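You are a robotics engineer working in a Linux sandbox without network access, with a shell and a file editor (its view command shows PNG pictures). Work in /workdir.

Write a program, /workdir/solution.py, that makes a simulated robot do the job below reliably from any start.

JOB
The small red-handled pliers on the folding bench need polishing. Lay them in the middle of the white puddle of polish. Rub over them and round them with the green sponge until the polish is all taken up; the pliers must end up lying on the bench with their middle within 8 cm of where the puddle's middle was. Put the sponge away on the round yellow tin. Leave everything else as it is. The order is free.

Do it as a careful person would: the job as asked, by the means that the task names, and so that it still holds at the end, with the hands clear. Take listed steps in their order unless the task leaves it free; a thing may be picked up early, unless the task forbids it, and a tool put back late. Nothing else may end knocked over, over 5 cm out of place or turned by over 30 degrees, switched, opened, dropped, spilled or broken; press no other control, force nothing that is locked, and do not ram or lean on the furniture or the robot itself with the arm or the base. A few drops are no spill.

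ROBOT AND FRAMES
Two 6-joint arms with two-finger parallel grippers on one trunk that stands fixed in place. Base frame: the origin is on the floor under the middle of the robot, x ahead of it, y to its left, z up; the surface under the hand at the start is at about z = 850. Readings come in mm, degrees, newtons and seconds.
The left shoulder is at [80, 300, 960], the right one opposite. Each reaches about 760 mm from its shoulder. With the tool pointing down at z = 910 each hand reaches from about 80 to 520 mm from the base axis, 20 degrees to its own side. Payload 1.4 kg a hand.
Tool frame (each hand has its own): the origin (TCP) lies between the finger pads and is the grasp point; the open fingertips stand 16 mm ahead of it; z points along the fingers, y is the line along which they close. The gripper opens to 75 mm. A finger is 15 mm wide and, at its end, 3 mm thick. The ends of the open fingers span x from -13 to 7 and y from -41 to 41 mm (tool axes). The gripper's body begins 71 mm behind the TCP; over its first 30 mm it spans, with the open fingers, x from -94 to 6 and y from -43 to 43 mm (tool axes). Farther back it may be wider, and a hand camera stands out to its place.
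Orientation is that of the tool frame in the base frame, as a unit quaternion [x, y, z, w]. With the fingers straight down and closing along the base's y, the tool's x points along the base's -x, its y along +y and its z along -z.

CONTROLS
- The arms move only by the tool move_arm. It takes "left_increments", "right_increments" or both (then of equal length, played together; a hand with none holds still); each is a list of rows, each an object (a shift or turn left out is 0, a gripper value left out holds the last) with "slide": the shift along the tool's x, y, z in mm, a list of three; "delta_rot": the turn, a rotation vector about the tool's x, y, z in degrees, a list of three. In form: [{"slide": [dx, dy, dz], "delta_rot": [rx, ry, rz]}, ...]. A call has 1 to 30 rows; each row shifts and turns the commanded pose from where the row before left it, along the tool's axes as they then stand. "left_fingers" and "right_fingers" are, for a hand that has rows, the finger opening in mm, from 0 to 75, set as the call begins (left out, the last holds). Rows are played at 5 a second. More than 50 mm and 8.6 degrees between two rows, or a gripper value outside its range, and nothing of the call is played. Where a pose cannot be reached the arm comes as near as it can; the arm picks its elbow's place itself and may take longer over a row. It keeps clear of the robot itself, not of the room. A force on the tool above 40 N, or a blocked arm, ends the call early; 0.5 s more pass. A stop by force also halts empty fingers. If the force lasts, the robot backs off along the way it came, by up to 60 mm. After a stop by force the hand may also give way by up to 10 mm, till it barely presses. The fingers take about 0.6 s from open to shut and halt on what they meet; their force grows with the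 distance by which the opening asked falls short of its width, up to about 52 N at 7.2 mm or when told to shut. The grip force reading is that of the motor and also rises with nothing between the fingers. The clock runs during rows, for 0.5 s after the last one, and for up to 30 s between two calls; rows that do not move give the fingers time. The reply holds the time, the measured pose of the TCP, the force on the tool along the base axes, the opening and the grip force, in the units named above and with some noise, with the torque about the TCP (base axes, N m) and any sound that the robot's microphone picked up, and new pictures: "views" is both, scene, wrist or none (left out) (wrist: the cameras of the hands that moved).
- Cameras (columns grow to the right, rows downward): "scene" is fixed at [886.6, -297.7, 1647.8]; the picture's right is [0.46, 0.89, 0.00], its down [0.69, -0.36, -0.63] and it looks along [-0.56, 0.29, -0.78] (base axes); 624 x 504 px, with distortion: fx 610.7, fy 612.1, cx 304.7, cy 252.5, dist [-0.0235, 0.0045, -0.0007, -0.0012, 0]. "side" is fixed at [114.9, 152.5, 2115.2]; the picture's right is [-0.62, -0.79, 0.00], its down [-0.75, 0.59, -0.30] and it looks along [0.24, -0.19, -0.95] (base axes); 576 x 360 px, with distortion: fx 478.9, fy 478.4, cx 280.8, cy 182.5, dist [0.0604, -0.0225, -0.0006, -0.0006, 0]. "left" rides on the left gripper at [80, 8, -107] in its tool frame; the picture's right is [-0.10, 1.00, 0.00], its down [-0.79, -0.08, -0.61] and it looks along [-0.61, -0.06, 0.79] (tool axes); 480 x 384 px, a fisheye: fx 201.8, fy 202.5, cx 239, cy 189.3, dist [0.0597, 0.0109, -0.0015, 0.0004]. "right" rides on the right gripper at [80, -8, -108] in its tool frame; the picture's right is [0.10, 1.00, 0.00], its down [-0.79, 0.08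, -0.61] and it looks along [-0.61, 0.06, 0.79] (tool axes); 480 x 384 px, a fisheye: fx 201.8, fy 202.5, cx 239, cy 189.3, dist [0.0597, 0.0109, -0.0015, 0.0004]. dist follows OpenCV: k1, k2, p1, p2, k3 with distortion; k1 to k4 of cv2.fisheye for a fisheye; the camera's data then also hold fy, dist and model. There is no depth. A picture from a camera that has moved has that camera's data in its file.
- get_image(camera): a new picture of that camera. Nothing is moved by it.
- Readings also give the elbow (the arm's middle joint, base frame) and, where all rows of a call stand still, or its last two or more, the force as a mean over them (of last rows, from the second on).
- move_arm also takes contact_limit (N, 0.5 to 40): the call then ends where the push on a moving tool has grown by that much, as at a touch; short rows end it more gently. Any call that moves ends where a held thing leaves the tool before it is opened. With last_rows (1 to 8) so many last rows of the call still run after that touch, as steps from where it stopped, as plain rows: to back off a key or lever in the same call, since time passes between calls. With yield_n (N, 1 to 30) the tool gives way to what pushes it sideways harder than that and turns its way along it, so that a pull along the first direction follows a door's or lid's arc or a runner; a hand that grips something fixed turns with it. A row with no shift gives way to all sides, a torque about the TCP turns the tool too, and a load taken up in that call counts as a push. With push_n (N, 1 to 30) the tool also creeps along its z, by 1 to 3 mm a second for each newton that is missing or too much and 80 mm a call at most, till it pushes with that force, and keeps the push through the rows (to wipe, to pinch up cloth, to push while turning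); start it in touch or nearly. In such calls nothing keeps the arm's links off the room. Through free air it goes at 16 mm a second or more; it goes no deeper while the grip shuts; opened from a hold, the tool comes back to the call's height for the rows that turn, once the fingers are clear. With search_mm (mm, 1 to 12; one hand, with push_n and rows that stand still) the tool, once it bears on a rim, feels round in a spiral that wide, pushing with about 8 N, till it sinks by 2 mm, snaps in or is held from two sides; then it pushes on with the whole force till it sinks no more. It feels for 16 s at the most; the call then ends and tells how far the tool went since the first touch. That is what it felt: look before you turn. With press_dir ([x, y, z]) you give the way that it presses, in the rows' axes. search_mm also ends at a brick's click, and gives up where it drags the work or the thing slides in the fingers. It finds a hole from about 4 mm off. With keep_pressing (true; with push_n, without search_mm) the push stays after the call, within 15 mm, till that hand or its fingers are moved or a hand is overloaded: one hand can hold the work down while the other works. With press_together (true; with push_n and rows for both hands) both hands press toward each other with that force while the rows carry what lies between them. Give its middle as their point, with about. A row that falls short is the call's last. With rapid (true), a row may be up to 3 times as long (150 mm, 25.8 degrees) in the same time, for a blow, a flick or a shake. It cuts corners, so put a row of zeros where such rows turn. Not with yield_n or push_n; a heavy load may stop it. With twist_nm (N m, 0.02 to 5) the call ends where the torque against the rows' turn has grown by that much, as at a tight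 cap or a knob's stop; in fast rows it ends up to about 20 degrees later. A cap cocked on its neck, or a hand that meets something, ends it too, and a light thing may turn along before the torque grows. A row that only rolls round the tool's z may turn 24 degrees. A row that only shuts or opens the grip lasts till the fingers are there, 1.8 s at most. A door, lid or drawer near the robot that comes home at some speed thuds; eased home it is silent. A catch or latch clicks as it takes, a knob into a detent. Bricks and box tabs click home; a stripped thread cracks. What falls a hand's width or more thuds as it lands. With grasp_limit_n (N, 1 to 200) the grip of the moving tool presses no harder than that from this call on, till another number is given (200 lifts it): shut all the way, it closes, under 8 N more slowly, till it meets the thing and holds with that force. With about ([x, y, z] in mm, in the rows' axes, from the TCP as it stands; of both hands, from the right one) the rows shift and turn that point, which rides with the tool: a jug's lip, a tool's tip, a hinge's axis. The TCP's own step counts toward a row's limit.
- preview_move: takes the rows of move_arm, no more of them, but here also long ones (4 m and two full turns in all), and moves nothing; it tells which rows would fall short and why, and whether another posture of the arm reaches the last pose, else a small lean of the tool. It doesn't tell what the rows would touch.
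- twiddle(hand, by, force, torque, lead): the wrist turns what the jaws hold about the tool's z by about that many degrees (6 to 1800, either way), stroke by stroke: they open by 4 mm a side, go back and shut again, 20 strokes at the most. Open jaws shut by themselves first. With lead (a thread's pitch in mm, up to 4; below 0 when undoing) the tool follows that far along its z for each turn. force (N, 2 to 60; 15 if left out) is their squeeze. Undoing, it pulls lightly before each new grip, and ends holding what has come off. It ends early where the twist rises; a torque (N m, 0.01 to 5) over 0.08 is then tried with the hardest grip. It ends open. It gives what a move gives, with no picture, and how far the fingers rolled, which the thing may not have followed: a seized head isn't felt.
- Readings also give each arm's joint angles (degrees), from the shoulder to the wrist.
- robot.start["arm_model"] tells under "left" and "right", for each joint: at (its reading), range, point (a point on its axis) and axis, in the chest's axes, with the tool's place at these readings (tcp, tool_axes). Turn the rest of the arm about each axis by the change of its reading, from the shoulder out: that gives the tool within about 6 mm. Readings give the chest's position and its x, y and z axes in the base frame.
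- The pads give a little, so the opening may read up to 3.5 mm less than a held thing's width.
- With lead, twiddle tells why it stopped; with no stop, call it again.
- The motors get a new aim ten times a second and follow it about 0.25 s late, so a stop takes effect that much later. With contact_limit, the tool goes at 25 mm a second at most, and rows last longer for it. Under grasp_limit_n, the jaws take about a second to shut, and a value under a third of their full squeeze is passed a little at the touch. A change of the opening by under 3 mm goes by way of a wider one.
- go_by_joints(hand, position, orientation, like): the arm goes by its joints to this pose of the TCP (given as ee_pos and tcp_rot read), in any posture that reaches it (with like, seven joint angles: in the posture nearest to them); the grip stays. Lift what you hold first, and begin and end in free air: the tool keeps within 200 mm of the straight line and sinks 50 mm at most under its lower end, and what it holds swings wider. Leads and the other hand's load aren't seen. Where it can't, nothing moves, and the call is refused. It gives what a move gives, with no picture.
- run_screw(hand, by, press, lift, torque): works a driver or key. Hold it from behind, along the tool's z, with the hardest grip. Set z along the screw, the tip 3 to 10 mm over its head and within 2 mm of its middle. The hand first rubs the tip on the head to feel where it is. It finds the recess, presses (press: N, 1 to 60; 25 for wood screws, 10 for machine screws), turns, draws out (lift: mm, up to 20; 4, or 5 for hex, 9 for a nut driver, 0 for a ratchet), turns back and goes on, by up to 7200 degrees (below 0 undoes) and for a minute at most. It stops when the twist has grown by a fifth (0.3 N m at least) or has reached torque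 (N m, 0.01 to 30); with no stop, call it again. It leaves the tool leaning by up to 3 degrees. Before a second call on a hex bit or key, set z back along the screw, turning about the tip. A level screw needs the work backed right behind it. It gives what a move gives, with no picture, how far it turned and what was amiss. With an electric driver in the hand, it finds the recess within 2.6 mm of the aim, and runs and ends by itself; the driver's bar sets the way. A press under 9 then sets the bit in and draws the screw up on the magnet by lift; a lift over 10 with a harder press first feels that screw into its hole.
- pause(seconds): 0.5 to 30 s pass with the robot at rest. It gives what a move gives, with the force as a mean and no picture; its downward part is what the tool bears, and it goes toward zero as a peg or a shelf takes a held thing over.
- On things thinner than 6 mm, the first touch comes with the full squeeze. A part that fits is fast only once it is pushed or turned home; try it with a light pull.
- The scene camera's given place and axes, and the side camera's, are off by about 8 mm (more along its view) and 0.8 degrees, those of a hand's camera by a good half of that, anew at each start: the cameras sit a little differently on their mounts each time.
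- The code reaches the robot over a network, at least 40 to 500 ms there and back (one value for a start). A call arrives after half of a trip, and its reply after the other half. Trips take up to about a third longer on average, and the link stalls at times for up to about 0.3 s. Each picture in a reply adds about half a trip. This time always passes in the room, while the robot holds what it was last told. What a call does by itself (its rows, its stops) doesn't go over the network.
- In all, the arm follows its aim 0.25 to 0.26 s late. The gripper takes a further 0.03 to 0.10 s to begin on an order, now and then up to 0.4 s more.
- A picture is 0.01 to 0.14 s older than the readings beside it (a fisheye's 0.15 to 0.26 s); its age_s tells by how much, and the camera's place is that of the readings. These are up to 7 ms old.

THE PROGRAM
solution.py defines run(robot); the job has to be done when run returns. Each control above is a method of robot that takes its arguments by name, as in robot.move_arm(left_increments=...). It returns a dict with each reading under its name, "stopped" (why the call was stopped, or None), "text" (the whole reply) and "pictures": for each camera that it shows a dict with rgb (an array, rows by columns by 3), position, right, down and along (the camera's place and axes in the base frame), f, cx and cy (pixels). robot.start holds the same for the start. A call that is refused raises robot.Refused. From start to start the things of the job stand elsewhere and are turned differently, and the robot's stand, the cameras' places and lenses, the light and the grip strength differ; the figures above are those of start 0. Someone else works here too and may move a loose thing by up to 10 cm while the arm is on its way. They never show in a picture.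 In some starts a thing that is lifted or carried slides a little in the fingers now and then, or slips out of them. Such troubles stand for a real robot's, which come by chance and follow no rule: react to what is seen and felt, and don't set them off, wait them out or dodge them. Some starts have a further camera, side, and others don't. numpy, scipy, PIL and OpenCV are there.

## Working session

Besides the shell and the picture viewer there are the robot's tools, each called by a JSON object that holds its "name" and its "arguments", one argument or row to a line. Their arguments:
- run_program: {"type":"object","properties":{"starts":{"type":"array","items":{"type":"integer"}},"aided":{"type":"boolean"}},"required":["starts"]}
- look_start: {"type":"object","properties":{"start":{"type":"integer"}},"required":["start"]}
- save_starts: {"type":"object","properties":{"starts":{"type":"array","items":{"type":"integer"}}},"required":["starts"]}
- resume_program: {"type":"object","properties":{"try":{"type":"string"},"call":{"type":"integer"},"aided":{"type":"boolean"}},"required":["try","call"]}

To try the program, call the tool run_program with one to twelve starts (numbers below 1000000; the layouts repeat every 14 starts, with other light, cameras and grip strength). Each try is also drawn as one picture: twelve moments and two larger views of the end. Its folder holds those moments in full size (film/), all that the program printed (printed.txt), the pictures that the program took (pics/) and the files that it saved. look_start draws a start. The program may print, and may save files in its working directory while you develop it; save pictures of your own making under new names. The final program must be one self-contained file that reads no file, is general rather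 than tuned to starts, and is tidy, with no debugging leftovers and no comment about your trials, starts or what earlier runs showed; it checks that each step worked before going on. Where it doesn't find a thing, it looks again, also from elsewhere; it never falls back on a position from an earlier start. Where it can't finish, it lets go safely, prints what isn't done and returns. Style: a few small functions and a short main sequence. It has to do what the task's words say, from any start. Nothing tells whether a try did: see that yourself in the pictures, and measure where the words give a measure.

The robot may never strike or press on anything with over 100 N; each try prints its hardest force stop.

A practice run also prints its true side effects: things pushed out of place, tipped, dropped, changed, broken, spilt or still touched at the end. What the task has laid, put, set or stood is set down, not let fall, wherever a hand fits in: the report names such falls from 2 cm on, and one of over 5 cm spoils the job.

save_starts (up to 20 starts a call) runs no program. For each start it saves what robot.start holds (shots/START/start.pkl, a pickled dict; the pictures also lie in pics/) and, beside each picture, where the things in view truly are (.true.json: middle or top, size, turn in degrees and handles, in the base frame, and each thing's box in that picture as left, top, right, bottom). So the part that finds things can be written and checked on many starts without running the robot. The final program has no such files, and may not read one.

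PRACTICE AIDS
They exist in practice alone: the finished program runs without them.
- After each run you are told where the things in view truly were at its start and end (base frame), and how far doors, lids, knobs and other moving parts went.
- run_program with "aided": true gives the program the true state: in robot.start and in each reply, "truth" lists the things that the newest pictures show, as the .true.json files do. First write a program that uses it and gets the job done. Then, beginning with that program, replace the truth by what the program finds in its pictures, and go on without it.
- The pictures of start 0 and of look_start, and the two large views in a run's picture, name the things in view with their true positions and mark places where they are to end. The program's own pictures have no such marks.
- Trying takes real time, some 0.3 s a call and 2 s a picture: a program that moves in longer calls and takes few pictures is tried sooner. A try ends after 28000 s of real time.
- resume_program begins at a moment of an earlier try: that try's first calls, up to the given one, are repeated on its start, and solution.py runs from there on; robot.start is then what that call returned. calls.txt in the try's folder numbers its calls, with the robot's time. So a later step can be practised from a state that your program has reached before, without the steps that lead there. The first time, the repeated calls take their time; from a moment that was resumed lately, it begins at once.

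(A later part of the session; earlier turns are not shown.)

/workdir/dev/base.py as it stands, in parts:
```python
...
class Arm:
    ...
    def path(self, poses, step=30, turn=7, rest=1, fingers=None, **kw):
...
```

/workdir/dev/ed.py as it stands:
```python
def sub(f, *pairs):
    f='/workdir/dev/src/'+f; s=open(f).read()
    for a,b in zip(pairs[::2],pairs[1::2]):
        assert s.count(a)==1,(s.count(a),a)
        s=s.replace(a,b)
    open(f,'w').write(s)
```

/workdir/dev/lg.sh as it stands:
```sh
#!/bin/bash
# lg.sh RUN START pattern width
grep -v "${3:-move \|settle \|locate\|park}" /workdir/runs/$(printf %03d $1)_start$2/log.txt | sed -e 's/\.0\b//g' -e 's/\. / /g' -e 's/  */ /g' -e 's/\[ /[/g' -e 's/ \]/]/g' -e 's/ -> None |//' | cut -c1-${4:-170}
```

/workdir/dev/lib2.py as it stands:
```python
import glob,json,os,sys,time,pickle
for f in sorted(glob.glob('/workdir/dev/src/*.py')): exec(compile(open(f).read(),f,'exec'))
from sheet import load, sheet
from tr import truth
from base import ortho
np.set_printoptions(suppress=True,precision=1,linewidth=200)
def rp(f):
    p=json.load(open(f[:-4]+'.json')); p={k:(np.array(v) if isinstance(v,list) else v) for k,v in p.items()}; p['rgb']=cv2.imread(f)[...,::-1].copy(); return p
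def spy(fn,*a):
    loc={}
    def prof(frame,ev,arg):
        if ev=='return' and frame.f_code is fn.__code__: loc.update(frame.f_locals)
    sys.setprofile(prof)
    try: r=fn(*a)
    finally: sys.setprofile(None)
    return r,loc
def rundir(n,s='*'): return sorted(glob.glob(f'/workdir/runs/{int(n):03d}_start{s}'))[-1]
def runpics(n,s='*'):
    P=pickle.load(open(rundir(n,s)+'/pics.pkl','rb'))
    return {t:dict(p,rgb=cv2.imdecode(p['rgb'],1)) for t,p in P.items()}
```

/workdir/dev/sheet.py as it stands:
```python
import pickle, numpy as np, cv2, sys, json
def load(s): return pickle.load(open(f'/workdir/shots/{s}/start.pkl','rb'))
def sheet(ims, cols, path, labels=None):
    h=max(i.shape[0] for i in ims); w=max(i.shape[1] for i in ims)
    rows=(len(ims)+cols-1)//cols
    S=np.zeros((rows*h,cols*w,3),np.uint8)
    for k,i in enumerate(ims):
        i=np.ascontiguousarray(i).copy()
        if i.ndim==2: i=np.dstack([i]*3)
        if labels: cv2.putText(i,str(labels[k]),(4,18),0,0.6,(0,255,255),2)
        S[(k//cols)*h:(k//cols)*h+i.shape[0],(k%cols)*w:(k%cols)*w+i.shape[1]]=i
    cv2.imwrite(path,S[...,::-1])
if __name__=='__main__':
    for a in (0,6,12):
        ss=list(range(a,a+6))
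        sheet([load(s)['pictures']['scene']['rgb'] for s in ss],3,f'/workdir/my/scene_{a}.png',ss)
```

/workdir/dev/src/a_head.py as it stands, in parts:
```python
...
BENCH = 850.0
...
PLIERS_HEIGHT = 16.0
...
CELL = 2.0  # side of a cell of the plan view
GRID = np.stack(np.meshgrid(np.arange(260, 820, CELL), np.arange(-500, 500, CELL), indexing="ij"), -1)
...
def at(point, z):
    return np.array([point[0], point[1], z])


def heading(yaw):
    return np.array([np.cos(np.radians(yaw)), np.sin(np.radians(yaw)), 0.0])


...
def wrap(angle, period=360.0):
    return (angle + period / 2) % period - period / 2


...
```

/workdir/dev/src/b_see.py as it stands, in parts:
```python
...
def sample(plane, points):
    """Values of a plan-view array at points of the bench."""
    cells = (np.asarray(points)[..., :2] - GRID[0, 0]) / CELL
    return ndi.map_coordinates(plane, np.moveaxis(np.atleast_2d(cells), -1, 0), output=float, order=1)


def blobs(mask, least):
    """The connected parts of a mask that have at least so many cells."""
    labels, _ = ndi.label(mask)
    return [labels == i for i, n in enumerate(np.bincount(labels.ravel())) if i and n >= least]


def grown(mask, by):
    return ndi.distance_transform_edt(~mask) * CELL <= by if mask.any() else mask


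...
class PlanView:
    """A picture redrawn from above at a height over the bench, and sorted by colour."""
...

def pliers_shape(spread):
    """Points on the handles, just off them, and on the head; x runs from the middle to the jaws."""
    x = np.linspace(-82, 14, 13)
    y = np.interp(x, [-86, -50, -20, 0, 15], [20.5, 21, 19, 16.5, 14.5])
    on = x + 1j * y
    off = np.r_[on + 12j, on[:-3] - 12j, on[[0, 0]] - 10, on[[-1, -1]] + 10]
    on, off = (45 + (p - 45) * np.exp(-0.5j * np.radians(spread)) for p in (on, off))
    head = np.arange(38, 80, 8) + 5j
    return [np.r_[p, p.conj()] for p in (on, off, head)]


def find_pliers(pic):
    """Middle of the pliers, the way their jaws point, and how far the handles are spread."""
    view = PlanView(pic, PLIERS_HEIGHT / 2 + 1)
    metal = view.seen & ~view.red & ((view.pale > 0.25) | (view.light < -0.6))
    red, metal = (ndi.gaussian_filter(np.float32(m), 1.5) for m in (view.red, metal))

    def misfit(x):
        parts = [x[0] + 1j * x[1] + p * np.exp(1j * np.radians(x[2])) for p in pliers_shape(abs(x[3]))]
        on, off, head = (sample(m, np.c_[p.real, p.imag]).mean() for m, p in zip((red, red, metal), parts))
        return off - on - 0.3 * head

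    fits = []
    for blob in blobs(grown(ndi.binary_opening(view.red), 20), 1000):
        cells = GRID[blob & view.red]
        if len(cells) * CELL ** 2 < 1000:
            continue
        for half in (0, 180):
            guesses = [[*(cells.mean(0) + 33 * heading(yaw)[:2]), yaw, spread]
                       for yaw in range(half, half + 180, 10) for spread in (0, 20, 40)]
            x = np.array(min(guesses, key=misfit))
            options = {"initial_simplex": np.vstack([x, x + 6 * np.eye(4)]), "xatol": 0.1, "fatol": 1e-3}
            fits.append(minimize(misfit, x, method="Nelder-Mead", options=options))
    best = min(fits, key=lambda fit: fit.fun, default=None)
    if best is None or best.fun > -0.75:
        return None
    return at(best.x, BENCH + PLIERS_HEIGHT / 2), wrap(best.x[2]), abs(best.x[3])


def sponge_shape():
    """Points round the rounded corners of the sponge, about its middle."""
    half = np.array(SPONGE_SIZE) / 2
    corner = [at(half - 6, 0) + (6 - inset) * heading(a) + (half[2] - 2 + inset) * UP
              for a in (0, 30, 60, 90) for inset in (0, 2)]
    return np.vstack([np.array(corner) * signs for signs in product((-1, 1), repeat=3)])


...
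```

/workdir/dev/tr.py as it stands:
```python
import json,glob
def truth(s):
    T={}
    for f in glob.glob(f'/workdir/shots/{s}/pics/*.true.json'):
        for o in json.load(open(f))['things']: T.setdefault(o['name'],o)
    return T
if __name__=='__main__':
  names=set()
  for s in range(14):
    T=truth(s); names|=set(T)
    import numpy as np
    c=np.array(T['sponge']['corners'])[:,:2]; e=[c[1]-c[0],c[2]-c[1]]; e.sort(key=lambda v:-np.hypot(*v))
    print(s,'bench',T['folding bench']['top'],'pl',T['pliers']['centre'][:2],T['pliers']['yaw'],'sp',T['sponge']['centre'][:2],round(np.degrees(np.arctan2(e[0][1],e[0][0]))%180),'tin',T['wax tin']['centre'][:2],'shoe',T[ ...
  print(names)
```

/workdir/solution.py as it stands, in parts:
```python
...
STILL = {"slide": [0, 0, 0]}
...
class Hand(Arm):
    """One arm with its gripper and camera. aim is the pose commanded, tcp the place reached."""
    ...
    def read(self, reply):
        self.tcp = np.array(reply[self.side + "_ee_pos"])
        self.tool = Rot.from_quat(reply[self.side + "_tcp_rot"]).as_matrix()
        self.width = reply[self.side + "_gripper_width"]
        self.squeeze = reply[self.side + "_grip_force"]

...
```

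View /workdir/runs/010_start1/film.png

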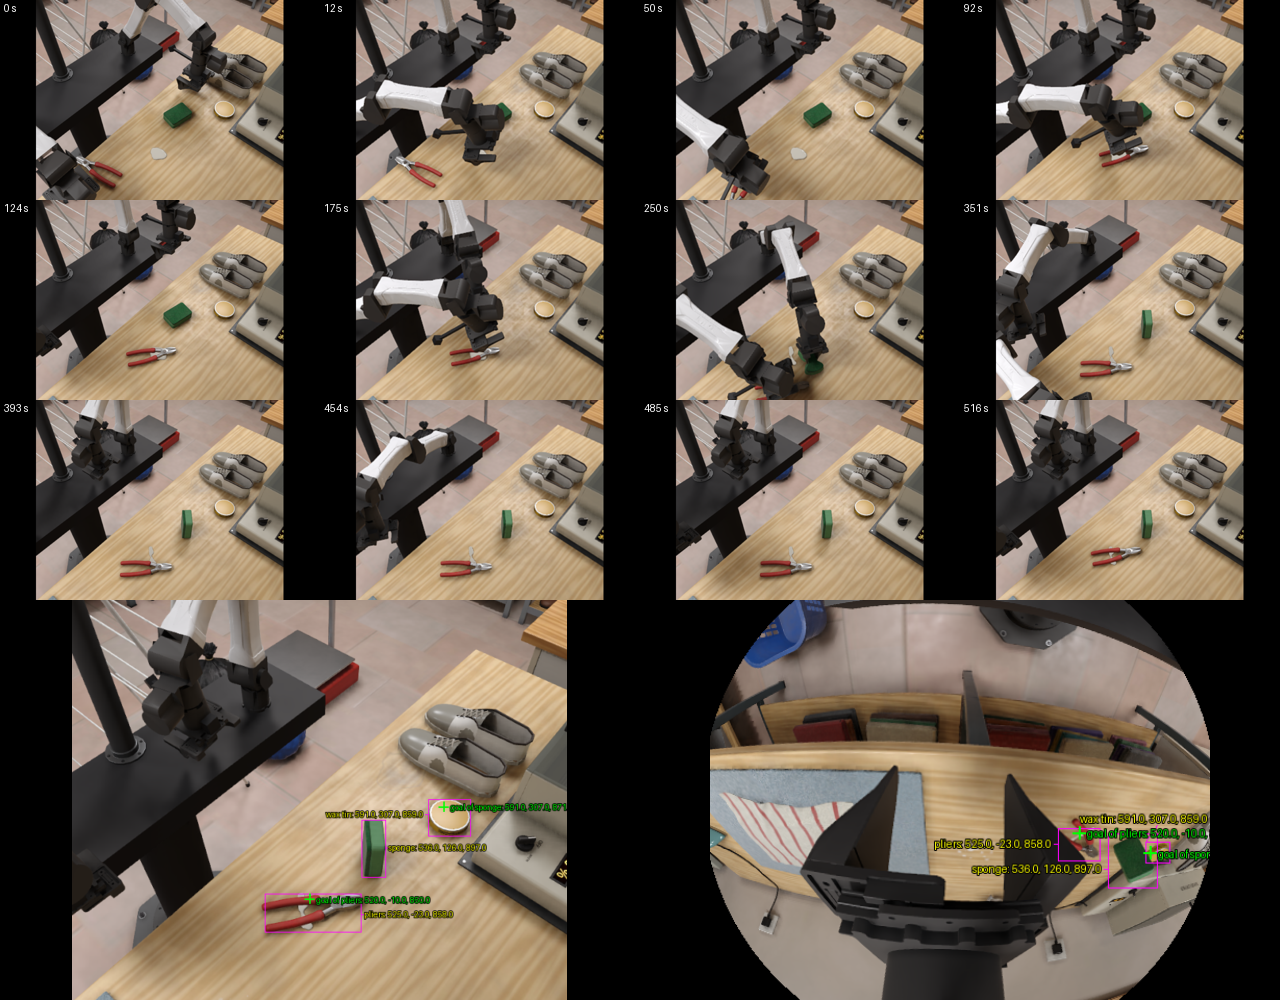

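```bash
cd /workdir/dev; ./lg.sh 10 1 "stops so\|settle \|locate\|park\|touch_down\|retire\|draw_sp\|let_go\|polish_left" 150 | awk -F/ '($1>=74&&$1<=85)||($1>=115&&$1<=133)||($1>=161&&$1<=185)'; python3 - <<'EOF'
from lib2 import *
P=runpics(10,1)
tags=['12_right','54_right','58_right','70_right','76_left','78_left','127_left','132_left','157_left']
sheet([P[t]['rgb'] for t in tags],3,'/workdir/my/a.png',tags)
EOF
```

```text
74/129/175 move left aim [486.6 182.2 965 -100.2 35 0] lag [4.8 2.7 3] w 75.1 sq 0.1 F [-6.8, 0.3, -1.9]
75/130/176 move left aim [486.6 182.2 948.8 -100.2 35 0] lag [0.2 3.5 -2.1] w 75.1 sq 0.1 F [3.5, 0.5, 2.3]
76/131/179 look left -> <76_left> | aim [486.6 182.2 948.8 -100.2 35 0] lag [0.2 3.5 -2.1] w 75.1 sq 0.1 F [4.4, 0.4, 0.9] cam [-0.6 1.6 -1.5]
76/131/179 find_sponge <76_left> -> ([475.6 145.8 858.3],75.4,rot[1.4 -2.8 0])
77/133/181 move left aim [477.1 151.6 907 -104.6 35 0] lag [0.6 -0.3 -1.7] w 75.1 sq 0.1 F [5.3, 0, 1.1]
78/134/184 look left -> <78_left> | aim [477.1 151.6 907 -104.6 35 0] lag [0.6 -0.3 -1.7] w 75.1 sq 0.1 F [3.7, 0, 0.8] cam [-1.2 1.7 -1.8]
78/134/185 find_sponge <78_left> -> ([472.9 144 862.1],75.5,rot[-0 -0.2 -0])
79/135/186 move left aim [473.8 150.1 899.7 -104.6 35 0] lag [-0 0.5 -4.5] w 75.1 sq 0.1 F [5.7, -0.8, 0.2]
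80/136/188 move left aim [474.5 149.3 895.5 -104.6 35 0] lag [0.4 0.9 -2.8] w 75.1 sq 0 F [3.7, -0.1, 0.7]
81/138/190 move left aim [474 148.9 884.8 -104.6 35 0] lag [0 1 -1.9] w 75.1 sq 0 F [4.4, 0.1, -0.2]
82/139/192 move left aim [474.4 148.7 875.9 -104.6 35 0] lag [1.1 0.7 1.8] w 75.1 sq 0.1 F [2.3, -0.4, 1.1]
83/141/199 !! text (call 83): stopped in row 3 (left hand): the held thing left the tool; the commanded pose is now the measured one
83/141/199 TRUE sponge [473, 156, 868] [886]
84/143/203 fingers left 28 aim [474.9 149.7 878.8 -104.4 35.5 0.3] lag [0.1 0 0] w 30.1 sq 11.1 F [1, -0.1, 0.6]
85/147/212 TRUE sponge [412, 104, 893] [914]
85/147/212 move left aim [412.9 95.5 916 -31.5 35 0] lag [0.5 -0 -4.6] w 29.9 sq 11 F [4.3, -1.5, 0.8]
85/147/212 lay_pliers 
115/197/352 TRUE pliers [539, -38, 858] [43, 2]
115/197/352 TRUE sponge [499, 64, 907] [930]
115/197/352 move left aim [542.7 39.5 916 -31.5 35 0] lag [-39.5 17.2 7.1] w 29.9 sq 10.7 F [-16.9, 8.9, 3.8]
116/203/366 TRUE pliers [540, -38, 858] [42, 2]
116/203/366 TRUE sponge [503, 61, 906] [929]
116/203/366 move left aim [550.6 52.3 924 -31.5 35 0] lag [-43.2 3.6 -1.9] w 29.3 sq 12.3 F [-14, 6.4, 1.2]
116/203/366 rub ((55,78),(15,78),(55,78))
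117/204/370 TRUE pliers [548, -38, 859] [45, 2]
117/204/370 TRUE sponge [576, 46, 890] [911]
117/204/370 move left aim [600.8 30.8 916 -31.5 35 0] lag [-16.1 4.7 4.9] w 29.2 sq 11.1 F [-10.6, 6.3, -1.2]
118/207/378 TRUE pliers [547, -37, 859] [45, 2]
118/207/378 TRUE sponge [601, 30, 876] [898]
118/207/378 move left aim [597.2 32.6 924 -31.5 35 0] lag [7 -17.6 -33.9] w 29.5 sq 13 F [-7.3, 6.5, 7]
118/207/378 rub ((55,-78),(15,-78),(55,-78))
119/209/386 TRUE pliers [530, -15, 858] [51, 0]
119/209/386 TRUE sponge [543, 73, 873] [897]
119/209/386 move left aim [489.3 101.5 916 -31.5 35 0] lag [44.7 -36.5 -34.1] w 29 sq 10.2 F [10.8, -1, 3.6]
120/214/405 TRUE pliers [534, -22, 858] [50, 0]
120/214/405 TRUE sponge [536, 77, 869] [892]
120/214/405 move left aim [489.3 101.5 924 -31.5 35 0] lag [40.3 -34.6 -43] w 29.2 sq 11.8 F [5.2, 0.9, -0.3]
120/214/405 wipe_up 
120/214/405 take_both 
121/215/410 TRUE pliers [533, -21, 858] [50, 0]
121/215/410 TRUE sponge [452, 66, 867] [885]
121/215/410 move left aim [412.9 95.5 916 -31.5 35 0] lag [34.7 -41.6 -36.6] w 29.3 sq 12.8 F [4.8, -1.1, 4.8]
121/215/410 carry_pliers [587.8 -105.3 850] 58.5
122/217/416 TRUE pliers [521, -31, 898] [50, 6]
122/217/416 move right aim [515.4 -24.5 921.5 54.7 35 0] lag [-5.5 -1 -2.4] w 49.9 sq 37.8 F [-7.3, -2.8, -2.4]
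123/220/423 TRUE pliers [568, -147, 886] [53, 7]
123/220/423 move right aim [562.7 -146.2 912.5 58.5 35 0] lag [-2.9 -1.7 -6.2] w 49.9 sq 37.5 F [-10, -1.9, -4.1]
124/221/428 TRUE pliers [572, -146, 868] [53, 6]
124/221/428 move right aim [565.6 -144.6 889.7 58.5 35 0] lag [-2.3 -2.6 -1.6] w 49.9 sq 37.6 F [2.4, 0.6, 1.1]
125/222/432 TRUE pliers [574, -145, 859] [53, 4]
125/222/432 move right aim [565 -143.6 871.1 58.5 35 0] lag [-0.5 -1.1 7] w 49.9 sq 37.3 F [4.6, 0.6, 4.4]
126/225/439 TRUE sponge [569, -24, 867] [885]
126/225/439 move left aim [565.5 -9.6 922 -31.5 35 0] lag [3.5 -27 -42.1] w 29.3 sq 12.2 F [-10.3, 8.1, 4.2]
127/226/443 TRUE sponge [570, -24, 867] [885]
127/226/443 look left -> <127_left> | aim [565.5 -9.6 922 -31.5 35 0] lag [3.2 -26.9 -42.5] w 29.3 sq 13.4 F [-10.5, 7.4, 3.4] cam [-1.2 1.7 -1.8]
127/226/443 find_polish <127_left> arr(280, 500) -> arr(326, 2)
127/226/443 rub arr(8, 2)
128/227/447 TRUE sponge [559, -19, 867] [883]
128/227/447 move left aim [527.1 13.9 916 -31.5 35 0] lag [27.1 -43.5 -35.8] w 29.3 sq 12 F [9.8, -5.3, 6]
129/233/463 TRUE pliers [574, -145, 859] [53, 3]
129/233/463 TRUE sponge [569, -23, 866] [883]
130/238/478 TRUE sponge [569, -7, 867] [886]
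130/238/478 move left aim [527.1 13.9 924 -31.5 35 0] lag [42.3 -25.5 -42.3] w 29.3 sq 12.1 F [-11.1, 4.7, 1]
131/239/481 TRUE sponge [584, -13, 866] [885]
131/239/481 move left aim [565.5 -9.6 922 -31.5 35 0] lag [30.2 -15.8 -23.8] w 29.5 sq 12.8 F [-8.2, 3.9, 6.6]
132/240/485 TRUE sponge [585, -13, 867] [885]
132/240/485 look left -> <132_left> | aim [565.5 -9.6 922 -31.5 35 0] lag [23.9 -11.6 -41.5] w 29.3 sq 12.2 F [-10, 5.1, 2.9] cam [-1.2 1.7 -1.8]
132/240/485 find_polish <132_left> arr(280, 500) -> arr(323, 2)
132/240/485 rub arr(8, 2)
133/242/489 TRUE sponge [581, -14, 867] [884]
133/242/489 move left aim [520.8 -11.6 916 -31.5 35 0] lag [40.4 -3.7 -61.5] w 29.3 sq 12.3 F [10.9, -6.4, 3.4]
161/305/670 TRUE pliers [569, -146, 894] [53, 5]
161/305/670 move right aim [564.5 -144.7 921.5 58.5 35 0] lag [-4.3 -0.6 -7.3] w 49.7 sq 37.1 F [-5.9, -1.3, -3.2]
162/307/676 TRUE pliers [535, -87, 877] [48, 7]
162/307/676 TRUE sponge [595, 1, 866] [884]
162/307/676 move right aim [507.1 -30.2 912.5 58.5 35 0] lag [16.9 -46.6 -13.9] w 49.7 sq 36.4 F [8.5, -3.5, -0.3]
163/308/679 move right aim [493.6 7.2 923.6 58.5 35 0] lag [30.4 -83.9 -25] w 49.7 sq 37 F [8, -2.7, -1]
164/309/683 move right aim [480.1 44.4 934.7 58.5 35 0] lag [43.9 -121.1 -36.1] w 49.7 sq 36.5 F [6.5, -3.5, -0.8]
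165/310/687 move right aim [466.6 81.6 945.9 58.5 35 0] lag [57.4 -158.2 -47.3] w 49.7 sq 36.5 F [7.2, -3.1, -0.1]
166/311/690 move right aim [449.8 128.1 930.8 58.5 35 0] lag [74.2 -204.7 -32.2] w 49.7 sq 36.4 F [7.8, -3.1, -0.6]
167/312/693 move right aim [432.9 174.5 901.7 58.5 35 0] lag [91.1 -251 -3.1] w 49.7 sq 36.9 F [6.8, -4, -0.3]
167/312/693 rub ((30,0),(72,0),(30,0)) 16
168/313/697 move left aim [542.7 39.5 916 -31.5 35 0] lag [56.5 -45.3 -38.1] w 29.2 sq 11.5 F [-1.9, 0.4, 3.2]
169/314/701 move left aim [542.7 39.5 924 -31.5 35 0] lag [63.3 -49.8 -27.3] w 29.3 sq 12 F [-5.6, 2.6, 8.3]
169/314/701 stand_back 
170/315/705 TRUE pliers [534, -87, 876] [48, 7]
170/315/705 move left aim [412.9 95.5 916 -31.5 35 0] lag [193.2 -105.8 -22.4] w 29.3 sq 11.9 F [-7.6, 3, 8]
171/317/710 TRUE pliers [535, -86, 860] [48, 2]
171/317/710 TRUE sponge [596, 1, 866] [884]
171/317/710 move right aim [432.9 174.5 869.6 58.5 35 0] lag [90.8 -249.9 9.1] w 49.7 sq 36.4 F [7, -3, 3.4]
172/319/715 TRUE pliers [532, -84, 858] [45, 1]
172/319/715 fingers right 75 aim [432.9 174.5 869.6 58.5 35 0] lag [86 -232 8.8] w 74.9 sq 0.9 F [4.2, 0.4, 0.7]
173/323/728 TRUE pliers [531, -84, 858] [44, 1]
173/323/728 TRUE sponge [596, 0, 866] [884]
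173/323/728 move right aim [518.9 -57.5 943.4 58.5 35 0] lag [95.1 -211.3 22.2] w 74.7 sq 0 F [-7.8, 1.2, -2.6]
174/324/731 move right aim [279.9 -300.1 985 0 10 0] lag [354.3 28.6 -22.4] w 74.7 sq 0 F [-18.7, 3.2, -8.8]
174/324/731 put_sponge_away 
175/324/734 find_tin <175_scene> -> [607 319 868.]
176/327/741 TRUE pliers [532, -85, 858] [44, 1]
176/327/741 TRUE sponge [600, 0, 870] [889]
176/327/741 move left aim [604.1 228.8 922 2 35 0] lag [-1.2 -237.3 -33.1] w 29.3 sq 12.2 F [-4, 2.3, 0.1]
177/328/744 look left -> <177_left> | aim [604.1 228.8 922 2 35 0] lag [-1.2 -237.2 -33] w 29.3 sq 11.9 F [-4.3, 1.4, 0.9] cam [-1.2 1.7 -1.8]
177/328/745 find_tin <177_left> -> None
178/329/750 TRUE sponge [623, 38, 869] [888]
178/329/750 move left aim [601 318.8 916 2 35 0] lag [24.3 -286.9 -37.6] w 29.3 sq 11.6 F [0.6, -0.6, -0.4]
179/331/754 TRUE sponge [630, 46, 868] [887]
179/331/754 move left aim [581.6 548.3 946.1 2 35 0] lag [47.9 -505.3 -76.1] w 29.3 sq 12.1 F [-1.1, -0.9, -2.2]
180/336/767 TRUE sponge [655, 200, 871] [892]
180/336/767 move left aim [558.8 768.9 982.9 2 35 0] lag [110.1 -572.4 -75.4] w 29.3 sq 11.9 F [-9.2, 1.1, -1.4]
181/338/774 TRUE sponge [649, 232, 877] [899]
181/338/774 TRUE wax tin [593, 301, 859] [161, 0]
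181/338/774 move left aim [504.5 866.8 989.7 2 35 0] lag [148.8 -631.2 -110.6] w 29 sq 9.9 F [1.4, -4.7, -2.2]
182/339/777 TRUE sponge [649, 242, 887] [910]
182/339/777 TRUE wax tin [591, 306, 859] [165, 0]
182/339/777 move left aim [452.2 950 1009.6 2 35 0] lag [194.8 -702.7 -132] w 29 sq 9.8 F [-0.5, -4, -3.5]
183/341/782 TRUE sponge [646, 245, 884] [907]
183/341/782 move left aim [406.2 1021.4 1023 2 35 0] lag [257.6 -768.8 -100.4] w 29 sq 10.3 F [-5.9, -4.5, 2.3]
184/342/786 TRUE sponge [636, 235, 875] [900]
184/342/786 fingers left 75 aim [406.2 1021.4 1023 2 35 0] lag [239.8 -770.3 -116.2] w 74 sq 0 F [-2.3, -5, 2]
185/343/788 move left aim [406.2 1021.4 1023 2 35 0] lag [239.8 -770.3 -116.2] w 74 sq 0 F [-3.4, -6.1, 2.2]
```

View /workdir/my/a.png

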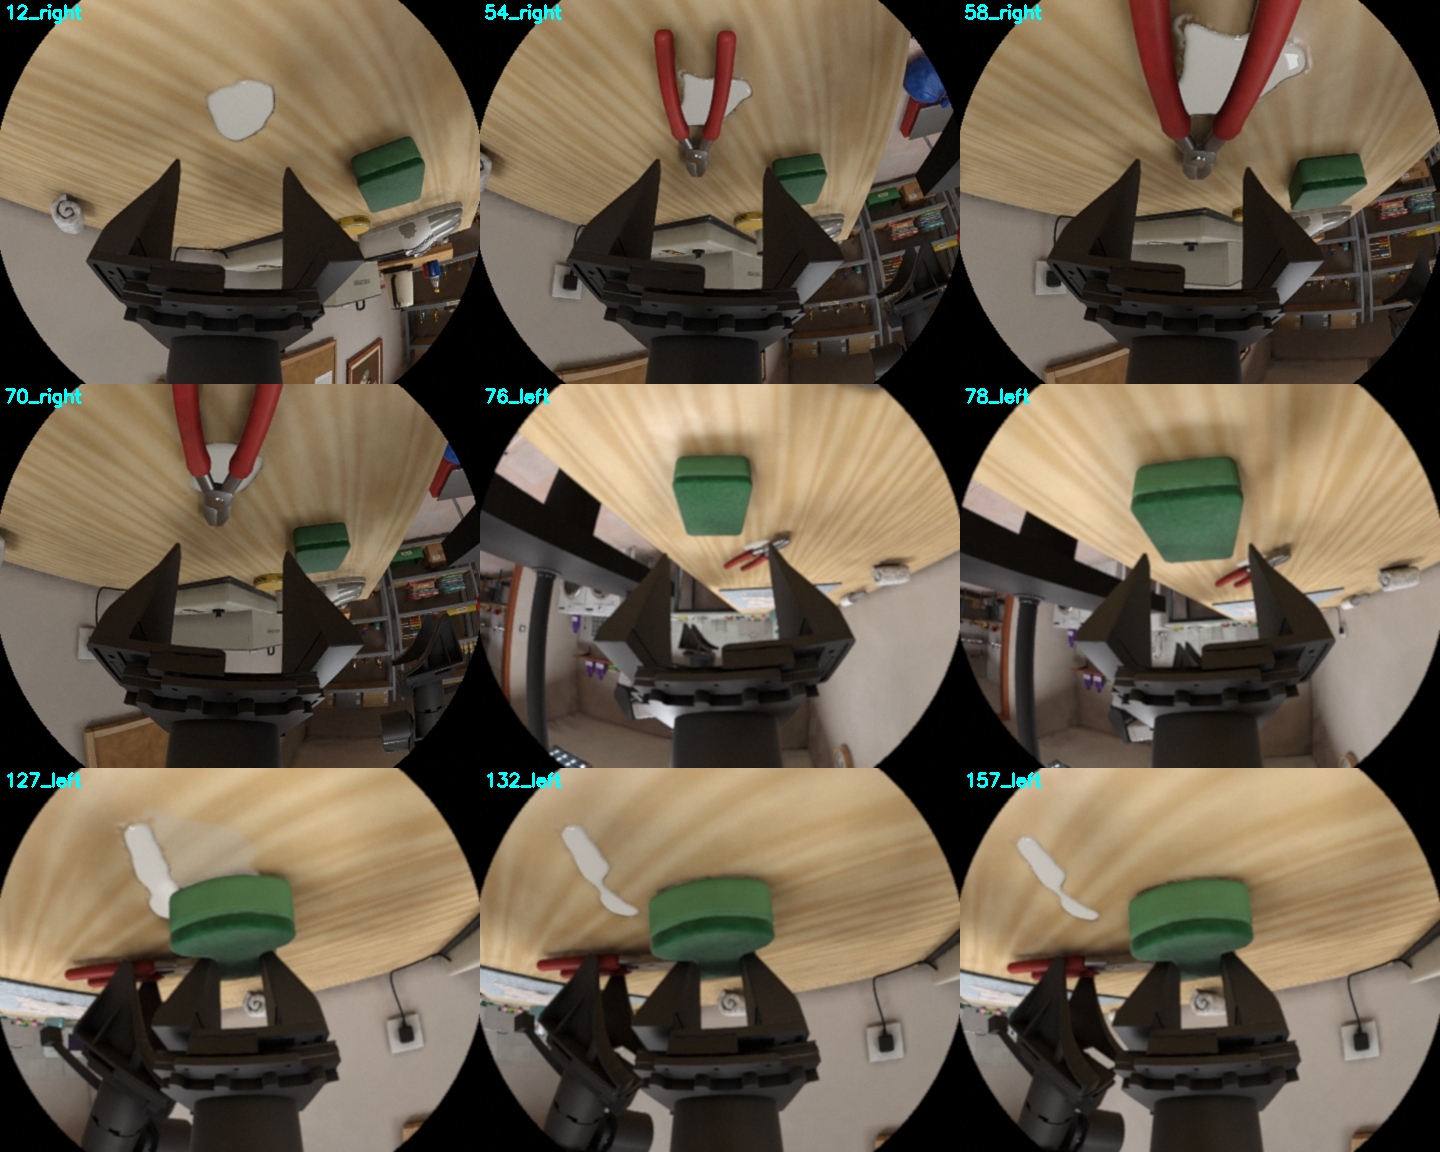

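```bash
cd /workdir/dev; cat > x_probe.py <<'EOF'

def run(robot):
    h = Hand(robot, "left")
    print(robot.start["text"]); print(robot.start["stopped"], list(robot.start))
    r = robot.move_arm(left_increments=[STILL])
    print(r["text"])
    print(robot.preview_move(left_increments=[STILL])["text"])
    print(robot.preview_move(left_increments=[{"slide":[0,-100,0]}])["text"])
    r = robot.move_arm(left_increments=[{"slide": ((np.array([0,15,30.]))@h.tool).tolist()}]*4)
    print(r["text"][:200]); h.read(r)
    r = robot.move_arm(left_increments=[{"slide": ((np.array([40,0,0.]))@h.tool).tolist()}]*6)
    print(r["text"], r["stopped"]); h.read(r)
    r = robot.move_arm(left_increments=[{"slide": ((np.array([-40,0,0.]))@h.tool).tolist()}]*6)
    print(r["text"][:300], r["stopped"])
EOF
cat src/*.py x_probe.py > ../solution.py; ./lg.sh 10 6 "stops so\|settle \|locate\|park\|touch_down\|retire\|draw_sp\|let_go\|polish_left\|look " 150 | grep -B7 -A1 "!! text\|slipped" | head -70
```

```text
58/85/121 find_sponge <58_left> -> ([399.3 18.7 862.7],-2.3,rot[0.3 0.6 -0])
59/86/122 move left aim [392.7 19.7 893.1 -2.6 35 0] lag [-0.9 -0.4 3.2] w 75 sq 0 F [-2.6, 2.7, 0.6]
60/87/124 move left aim [394.3 19.3 887.8 -2.6 35 0] lag [-1.3 -0.7 4] w 75 sq 0.1 F [-1.9, 1.5, 0.6]
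61/88/125 move left aim [394.6 19.6 878 -2.6 35 0] lag [-0.9 -1.2 5.7] w 75 sq 0 F [-0.6, -0.3, 1.6]
62/89/127 move left aim [394.2 20.1 868.3 -2.6 35 0] lag [-0.5 -1.9 4.9] w 75 sq 0 F [-0.3, -1.5, 1.9]
63/92/134 TRUE sponge [397, 16, 867] [884]
63/92/134 fingers left 28 aim [394.2 20.1 868.3 -2.6 35 0] lag [2 -3.7 5.8] w 27.8 sq 14.4 F [2.4, -5.5, 1.6]
64/93/136 !! text (call 64): stopped in row 1 (left hand): the held thing left the tool; the commanded pose is now the measured one
64/93/136 TRUE sponge [397, 16, 868] [885]
--
79/117/215 TRUE sponge [494, 53, 912] [933]
79/117/215 move left aim [591.7 16.8 916 -33.1 35 0] lag [-94.4 38.7 5.2] w 29.2 sq 11.6 F [-15.2, 7.3, 1.8]
80/119/223 !! force left [-17.4, 13.6, 18.7]
80/119/223 TRUE pliers [570, -34, 859] [48, 3]
80/119/223 TRUE sponge [511, 39, 909] [929]
80/119/223 move left aim [589.9 17.7 924 -33.1 35 0] lag [-76.5 19.5 -7.8] w 29.2 sq 11.3 F [-17.4, 13.6, 18.7]
80/119/223 rub ((55,-78),(15,-78),(55,-78))
81/120/226 !! text (call 81): stopped in row 3 (left hand): the force on the tool passed its limit at 40 N (the readings are from after the stop); the
81/120/226 TRUE pliers [572, -35, 860] [48, 3]
--
163/279/677 TRUE pliers [521, -44, 900] [52, 4]
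163/279/677 move right aim [477.9 -18.1 899.3 56.9 35 0] lag [27.2 -23.6 20.2] w 48.8 sq 37.7 F [4.1, 1.2, -1]
164/280/681 TRUE pliers [512, -42, 865] [52, 4]
164/280/681 move right aim [467.4 -17 861.1 56.9 35 0] lag [29.3 -22.9 22.8] w 48.8 sq 37.8 F [1.7, 0.2, -0.2]
165/282/684 TRUE pliers [515, -40, 858] [52, 2]
165/282/684 move right aim [465.2 -17.7 844.5 56.9 35 0] lag [33.6 -19.8 31.9] w 48.8 sq 37.5 F [-0.2, -2.1, 2.6]
165/282/684 rub ((30,0),(72,0),(30,0)) 16
166/283/690 !! text (call 166): stopped in row 6 (left hand): the force on the tool passed its limit at 40 N (the readings are from after the stop) (h
166/283/690 TRUE pliers [552, -86, 860] [40, 3]
--
188/321/790 move right aim [477.1 -7.5 844.3 36.5 30 0] lag [70.2 -61.8 32.5] w 74.8 sq 0.1 F [5.3, 2.2, 1.8]
189/322/793 TRUE sponge [404, 88, 903] [922]
189/322/793 move right aim [476.5 -10.8 822.5 36.5 30 0] lag [71.2 -59.7 52.6] w 74.6 sq 0 F [2.3, 3.1, 8.1]
190/324/798 TRUE pliers [551, -82, 858] [40, 1]
190/324/798 TRUE sponge [405, 88, 903] [922]
190/324/798 fingers right 0 aim [476.5 -10.8 822.5 36.5 30 0] lag [75.4 -58.3 52.3] w 46.8 sq 35.7 F [-3.4, -1.1, 4]
190/324/798 carry_pliers [520.8 -0.4 858] 56.9
191/326/803 !! text (call 191): stopped in row 6 (right hand): the held thing left the tool; the commanded pose is now the measured one
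191/326/803 TRUE pliers [552, -112, 858] [27, 1]
191/326/803 !! move: the pliers slipped out of the right hand
191/326/803 stand_back 
```

{"name": "resume_program", "arguments": {
  "try": "010_start1",
  "call": 118
}}

```text
start 1: the program crashed; ended at 207 s after 0 calls; force stops 0; side effects: pliers is still touched; pliers/arm is still touched; wax sponge is still touched; picture: runs/011_start1/film.png
truly, at the start (base frame, mm): pliers middle [404.0, -184.0, 858.0], turned -166.0 degrees; folding bench top [688.0, -250.0, 850.0], turned -90.0 degrees; sponge middle [474.0, 156.0, 866.0]; wax tin middle [594.0, 300.0, 859.0], turned 160.0 degrees; shoe middle [508.0, 431.0, 887.0], turned -90.0 degrees; shoe middle [508.0, 549.0, 887.0], turned -90.0 degrees; shoe dryer dial middle [738.0, 305.0, 914.0], turned to 0.0 degrees (shut 0.0, open 90.0); ironing pad middle [578.0, -650.0, 854.0], turned -90.0 degrees; tea towel middle [578.0, -653.0, 859.0], its own corners [[429.0, -456.0, 859.0], [429.0, -818.0, 862.0], [709.0, -837.0, 860.0], [708.0, -476.0, 865.0]], 100% lying open
truly, at the end (base frame, mm): pliers middle [547.0, -37.0, 859.0], turned 45.0 degrees; folding bench top [688.0, -250.0, 850.0], turned -90.0 degrees; sponge middle [601.0, 30.0, 876.0]; wax tin middle [594.0, 300.0, 859.0], turned 160.0 degrees; rolled socks middle [850.0, -150.0, 880.0], turned 0.0 degrees; shoe dryer dial middle [738.0, 305.0, 914.0], turned to 0.0 degrees (shut 0.0, open 90.0); shoe dryer cord middle [995.0, 164.0, 885.0]; shoe middle [508.0, 431.0, 887.0], turned -90.0 degrees
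truly, parts that move: shoe dryer dial turns from 0 (shut) to 90 (open) degrees: 0 at the start, 0 to 0 on the way, 0 at the end
Traceback (most recent call last):
  File "solution.py", line 777, in run
    h = Hand(robot, "left")
  File "solution.py", line 356, in __init__
    self.brightest = robot.start["pictures"][side]["rgb"].max(-1)
                     ~~~~~~~~~~~~~~~~~~~~~~~^^^^^^
KeyError: 'left'
```

```bash
cd /workdir/dev; sed -i 's/    h = Hand(robot, "left")/    h = Hand.__new__(Hand); h.side="left"; h.read(robot.start)/' x_probe.py; cat src/*.py x_probe.py > ../solution.py
```

```text
(no output)
```

{"name": "resume_program", "arguments": {
  "try": "010_start1",
  "call": 118
}}

```text
start 1: the program ran to its end; ended at 212 s after 6 calls; force stops 0; side effects: pliers is still touched; pliers/arm is still touched; wax sponge is still touched; picture: runs/012_start1/film.png
truly, at the start (base frame, mm): pliers middle [404.0, -184.0, 858.0], turned -166.0 degrees; folding bench top [688.0, -250.0, 850.0], turned -90.0 degrees; sponge middle [474.0, 156.0, 866.0]; wax tin middle [594.0, 300.0, 859.0], turned 160.0 degrees; shoe middle [508.0, 431.0, 887.0], turned -90.0 degrees; shoe middle [508.0, 549.0, 887.0], turned -90.0 degrees; shoe dryer dial middle [738.0, 305.0, 914.0], turned to 0.0 degrees (shut 0.0, open 90.0); ironing pad middle [578.0, -650.0, 854.0], turned -90.0 degrees; tea towel middle [578.0, -653.0, 859.0], its own corners [[429.0, -456.0, 859.0], [429.0, -818.0, 862.0], [709.0, -837.0, 860.0], [708.0, -476.0, 865.0]], 100% lying open
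truly, at the end (base frame, mm): pliers middle [529.0, -14.0, 858.0], turned 52.0 degrees; folding bench top [688.0, -250.0, 850.0], turned -90.0 degrees; sponge middle [578.0, 47.0, 887.0]; wax tin middle [594.0, 300.0, 859.0], turned 160.0 degrees; shoe dryer dial middle [738.0, 305.0, 914.0], turned to 0.0 degrees (shut 0.0, open 90.0); rolled socks middle [850.0, -150.0, 880.0], turned 0.0 degrees; shoe middle [508.0, 431.0, 887.0], turned -90.0 degrees; shoe dryer cord middle [995.0, 164.0, 885.0]
truly, parts that move: shoe dryer dial turns from 0 (shut) to 90 (open) degrees: 0 at the start, 0 to 0 on the way, 0 at the end
sition', 'chest axes', 'pictures', 'arm_model']
time_s: 208.3
left_ee_pos: [604.4, 15.1, 890.1]
left_tcp_rot: [0.26, 0.916, -0.044, 0.301]
left_contact_force: [-7.1, 7.1, 6.2]
left_mean force: [-7.0, 6.53, 6.18]
left_torque: [-0.03, 0.07, -0.09]
left_gripper_width: 29.5
left_grip_force: 12.9
left_joint angles: [28.6, 67.8, 0.0, 24.2, 52.7, 92.5, -4.0]
left_elbow: [292.1, 172.9, 1059.8]
right_ee_pos: [531.6, -27.7, 878.3]
right_tcp_rot: [-0.415, 0.843, 0.125, 0.318]
right_contact_force: [-0.8, -3.9, 8.2]
right_mean force: [-0.2, -3.49, 7.58]
right_torque: [-0.01, 0.48, -0.26]
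right_gripper_width: 49.9
right_grip_force: 38.3
right_joint angles: [27.7, 39.2, 0.0, 81.2, 21.4, 77.2, -20.3]
right_elbow: [224.9, -213.1, 1165.1]
left joints allow a turn about the tool's z of: [0.0, -120.0]
chest position: [-0.4, -0.1, 960.0]
chest axes: [[1.0, 0.0, 0.0003], [0.0, 1.0, 0.0], [-0.0003, 0.0, 1.0]]
every row is in reach
left hand would fall short: row 1 (row 1: the arm would meet the other arm; short by 100.0 mm and 0.0 degrees; no clear posture reaches the last pose from here)
time_s: 209.9
left_ee_pos: [598.7, 21.3, 899.4]
left_tcp_rot: [0.264, 0.92, -0.053, 0.286]
left_contact_force: [-0.8, -0.1, 2.7]
left_torque: [0.02, 0.1, 0.03]
left_gripper_width: 29.3
left_grip_force
time_s: 210.9
left_ee_pos: [598.7, 21.3, 899.6]
left_tcp_rot: [0.264, 0.919, -0.053, 0.287]
left_contact_force: [-0.3, -0.3, 0.9]
left_torque: [0.05, 0.06, 0.06]
left_gripper_width: 29.3
left_grip_force: 11.4
left_joint angles: [27.9, 70.0, 0.0, 16.9, 59.3, 90.8, -4.4]
left_elbow: [297.0, 175.0, 1050.0]
left hand out of reach, approached as far as the arm can: row 1 (row 1: the arm is stretched; short by 39.0 mm and 0.0 degrees)
right_ee_pos: [527.8, -20.4, 878.2]
right_tcp_rot: [-0.427, 0.836, 0.135, 0.317]
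right_contact_force: [-0.1, -2.3, 6.6]
right_torque: [0.06, 0.28, -0.07]
right_gripper_width: 49.9
right_grip_force: 38.1
right_joint angles: [28.3, 39.3, 0.0, 81.2, 21.3, 76.1, -20.9]
right_elbow: [225.1, -210.9, 1163.9]
left joints allow a turn about the tool's z of: [30.0, -90.0]
chest position: [-0.2, -0.1, 960.0]
chest axes: [[1.0, 0.0, 0.0001], [0.0, 1.0, 0.0], [-0.0001, 0.0, 1.0]] None
time_s: 212.1
left_ee_pos: [557.0, 44.1, 879.5]
left_tcp_rot: [0.242, 0.922, -0.026, 0.301]
left_contact_force: [18.9, -3.0, -5.2]
left_torque: [-0.06, 0.53, -0.04]
left_gripper_width: 29.2
left_grip_force: 11.2
left_joint angles: [29.0, 45.8, 0.0, 67.7, 31.6, 95.4, -2.1]
left_elbow: [243.1, 198.0,  None
```

```bash
cd /workdir/dev; cat > /tmp/e.py <<'EOF'
import sys,re; sys.path.insert(0,'/workdir/dev')
from ed import sub
s=open('/workdir/dev/src/b_see.py').read()
a=s.index('def pliers_shape'); b=s.index('def sponge_shape')
s=s[:a]+'''def pliers_shape(spread):
    """Points on the handles, just off them, and on the head; x runs from the middle to the jaws."""
    x = np.linspace(-80, 12, 13)
    line = x + 1j * np.interp(x, [-86, -50, -20, 0, 15], [20.5, 21, 19, 16.5, 14.5])
    ends, out = line[[0, -1] * 4], np.array([-1, 1] * 4)
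    on = np.r_[line + 3j, line - 3j, ends + 2 * out]
    off = np.r_[line + 11j, line[:-3] - 11j, ends + 10 * out]
    on, off = (45 + (p - 45) * np.exp(-0.5j * np.radians(spread)) for p in (on, off))
    head = np.arange(38, 80, 8) + 5j
    return [np.r_[p, p.conj()] for p in (on, off, head)]


def find_pliers(pic):
    """Middle of the pliers, the way their jaws point, and how far the handles are spread."""
    height = PLIERS_HEIGHT / 2
    view = PlanView(pic, height)
    metal = view.seen & ~view.red & ((view.pale > 0.25) | (view.light < -0.6))
    red, metal = (ndi.gaussian_filter(np.where(view.seen, m, 0.3), 1.5) for m in (view.red, metal))
    foot, camera_height = complex(*pic["position"][:2]), pic["position"][2] - BENCH - height

    def misfit(x):
        """For a middle, yaw, spread, and height over the view's plane, which their size gives away."""
        parts = [x[0] + 1j * x[1] + p * np.exp(1j * np.radians(x[2])) for p in pliers_shape(abs(x[3]))]
        parts = [foot + (p - foot) * camera_height / (camera_height - x[4]) for p in parts]
        on, off, head = (sample(m, np.c_[p.real, p.imag]).mean() for m, p in zip((red, red, metal), parts))
        return off - on - 0.3 * head + (x[4] / 120) ** 2

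    def refined(x, step):
        options = {"initial_simplex": np.vstack([x, x + step * np.eye(5)]), "xatol": 0.1, "fatol": 1e-3}
        return minimize(misfit, x, method="Nelder-Mead", options=options).x

    fits = []
    for blob in blobs(grown(ndi.binary_opening(view.red), 20), 1000):
        cells = GRID[blob & view.red]
        for half in (0, 180) if len(cells) * CELL ** 2 > 1000 else ():
            guesses = [[*(cells.mean(0) + 33 * heading(yaw)[:2]), yaw, spread, 0]
                       for yaw in range(half, half + 180, 10) for spread in (0, 20, 40)]
            fits.append(refined(refined(np.array(min(guesses, key=misfit)), 6), 4))
    best = min(fits, key=misfit, default=None)
    if best is None or misfit(best) > -0.55:
        return None
    return at(best, BENCH + height + best[4]), wrap(best[2]), abs(best[3])


'''+s[b:]
open('/workdir/dev/src/b_see.py','w').write(s)
EOF
python3 /tmp/e.py; cat > t_lvl.py <<'EOF'
from lib2 import *
import re
def vec(key,l): return np.array(re.search(key+r' \[([^\]]*)',l).group(1).replace(',',' ').split(),float)
for n,s in ((9,3),(10,0),(10,1),(10,6),(10,7)):
    P=runpics(n,s); tr=None; print('==',n,s)
    for l in open(rundir(n,s)+'/log.txt'):
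        if int(l.split('/')[0])>115: break
        if 'TRUE pliers' in l: tr=vec('pliers',l); ty=float(re.findall(r'\[([-\d.]+)',l)[1])
        if ' fingers right 0' in l: print('   touch',vec('aim',l)[:3]+vec('lag',l)-[0,0,865],vec('aim',l)[3:5])
        m=re.search(r'find_pliers <(\w+_right)>',l)
        if m:
            t0=time.time(); r,loc=spy(find_pliers,P[m.group(1)]); b=loc['best']
            print(m.group(1),'err',b[:2]-tr[:2],'yaw %.1f spread %.1f lvl %.1f fit %.2f'%(wrap(b[2]-ty),abs(b[3]),b[4],loc['misfit'](b)))
EOF
python3 t_lvl.py
```

```text
== 9 3
23_right err [9.7 5.9] yaw -3.4 spread 1.0 lvl -6.9 fit -0.93
25_right err [1.6 8.3] yaw -3.0 spread 0.0 lvl 0.5 fit -0.95
   touch [ 417.9 -165.7   -3.1] [-20.8  30. ]
42_right err [-11.3   2.2] yaw -3.5 spread 0.0 lvl 2.4 fit -0.95
64_right err [-13.7  -1. ] yaw -3.3 spread 0.0 lvl 1.4 fit -0.95
67_right err [-14.   -4.4] yaw -2.8 spread 0.0 lvl -0.9 fit -0.82
   touch [ 467.9 -115.2   -3.7] [51. 40.]
== 10 0
16_right err [6.5 8.8] yaw -0.9 spread 0.0 lvl 1.8 fit -0.97
18_right err [0.9 7.4] yaw -1.1 spread 0.0 lvl 5.6 fit -0.89
   touch [ 447.5 -245.8    3.1] [ 2.1 30. ]
30_right err [-1.8 10.1] yaw -1.2 spread 0.0 lvl 5.8 fit -1.00
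50_right err [-4.4  5.8] yaw -0.9 spread 0.0 lvl 10.0 fit -0.97
52_right err [ 2.9 14.3] yaw -1.4 spread 0.0 lvl 5.0 fit -0.87
   touch [ 545.4 -179.     3.7] [47.4 35. ]
67_right err [-4.5  6.2] yaw -0.9 spread 0.0 lvl 10.1 fit -0.97
70_right err [ 3.5 15.1] yaw -1.1 spread 0.0 lvl 4.9 fit -0.91
   touch [ 545.1 -178.5    3.5] [47.8 35. ]
== 10 1
16_right err [ 6.5 -7.3] yaw 0.8 spread 0.0 lvl 14.3 fit -0.97
18_right err [-8.7 -9.6] yaw -0.3 spread 4.8 lvl 19.9 fit -1.07
24_right err [-0.6 -8.2] yaw -1.3 spread 6.2 lvl 5.9 fit -1.07
26_right err [-7.  -8.8] yaw -1.5 spread 5.1 lvl 12.0 fit -1.08
   touch [ 482.3 -233.8    6. ] [-29.3  20. ]
37_right err [22.4 13.8] yaw 2.2 spread 1.2 lvl -0.7 fit -0.99
41_right err [ 5.7 10.1] yaw 1.5 spread 0.0 lvl 2.7 fit -1.04
43_right err [ 3.1 11.2] yaw 1.3 spread 0.0 lvl 6.6 fit -1.07
   touch [ 486.8 -219.6    4.4] [-71.6  30. ]
54_right err [22.5 30.6] yaw 1.4 spread 0.1 lvl 19.2 fit -0.98
56_right err [38.6 50.8] yaw 1.0 spread 5.8 lvl -10.8 fit -0.83
58_right err [22.1 38.8] yaw 2.8 spread 3.3 lvl -1.6 fit -0.89
   touch [568.8  34.7  14.5] [58.3 40. ]
70_right err [14.1 26.2] yaw 1.3 spread 1.7 lvl 1.4 fit -0.78
89_right err [ 6.4 17.1] yaw 2.0 spread 0.0 lvl 9.0 fit -1.05
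91_right err [ 3.2 14.8] yaw 1.5 spread 0.0 lvl 11.0 fit -1.00
   touch [522.5  -8.   10.7] [55.6 30. ]
103_right err [24.4 35.9] yaw 2.3 spread 3.1 lvl -10.2 fit -0.91
107_right err [ 9.6 21.5] yaw 2.6 spread 0.0 lvl 9.1 fit -0.98
109_right err [ 8.4 21.7] yaw 2.4 spread 0.0 lvl 10.3 fit -0.97
   touch [515.4 -24.5  11.5] [54.7 35. ]
== 10 6
17_right err [ 6.4 -3.9] yaw -2.3 spread 0.4 lvl -2.7 fit -0.95
19_right err [ 6.4 -5.5] yaw -2.6 spread 0.4 lvl -2.7 fit -0.98
   touch [ 467.7 -260.4    5.5] [10.5 30. ]
31_right err [ 1.5 11.1] yaw -2.7 spread 0.9 lvl -6.6 fit -0.94
35_right err [ 8.4 10.6] yaw -3.1 spread 0.8 lvl -10.1 fit -0.96
37_right err [ 6.4 10.5] yaw -3.1 spread 0.0 lvl -7.8 fit -0.98
   touch [ 434.2 -153.4    1.1] [-61.1  30. ]
49_right err [-8.  10.5] yaw -1.4 spread 0.0 lvl 3.3 fit -1.04
69_right err [-11.6   2.9] yaw -1.2 spread 0.0 lvl 10.0 fit -0.99
71_right err [-10.8   4. ] yaw -1.8 spread 0.0 lvl 6.9 fit -0.93
   touch [507.2 -14.5   7.4] [56.3 35. ]
91_right err [-4.7 12.1] yaw -3.3 spread 0.0 lvl 2.6 fit -1.01
95_right err [-2.  14.3] yaw -3.3 spread 0.0 lvl 0.3 fit -1.00
   touch [569.2 -18.4   9.2] [45.6 30. ]
111_right err [-1.6 21.2] yaw -0.9 spread 1.3 lvl -7.2 fit -0.85
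== 10 7
16_right err [9.8 4.4] yaw 0.8 spread 0.0 lvl 0.5 fit -1.05
20_right err [ 9.8 11.2] yaw -0.6 spread 0.0 lvl 2.5 fit -0.97
22_right err [ 5.7 12.2] yaw -0.6 spread 0.0 lvl 4.9 fit -0.96
   touch [431.  -81.8   5.7] [ 1.5 30. ]
33_right err [ 2.5 14.8] yaw -0.0 spread 0.0 lvl 1.0 fit -0.96
51_right err [-0.1  7.3] yaw -0.9 spread 0.0 lvl 5.1 fit -0.99
53_right err [-1.4  6.2] yaw -1.5 spread 0.0 lvl 4.9 fit -0.91
   touch [497.7 -47.6   4.4] [54.2 35. ]
```

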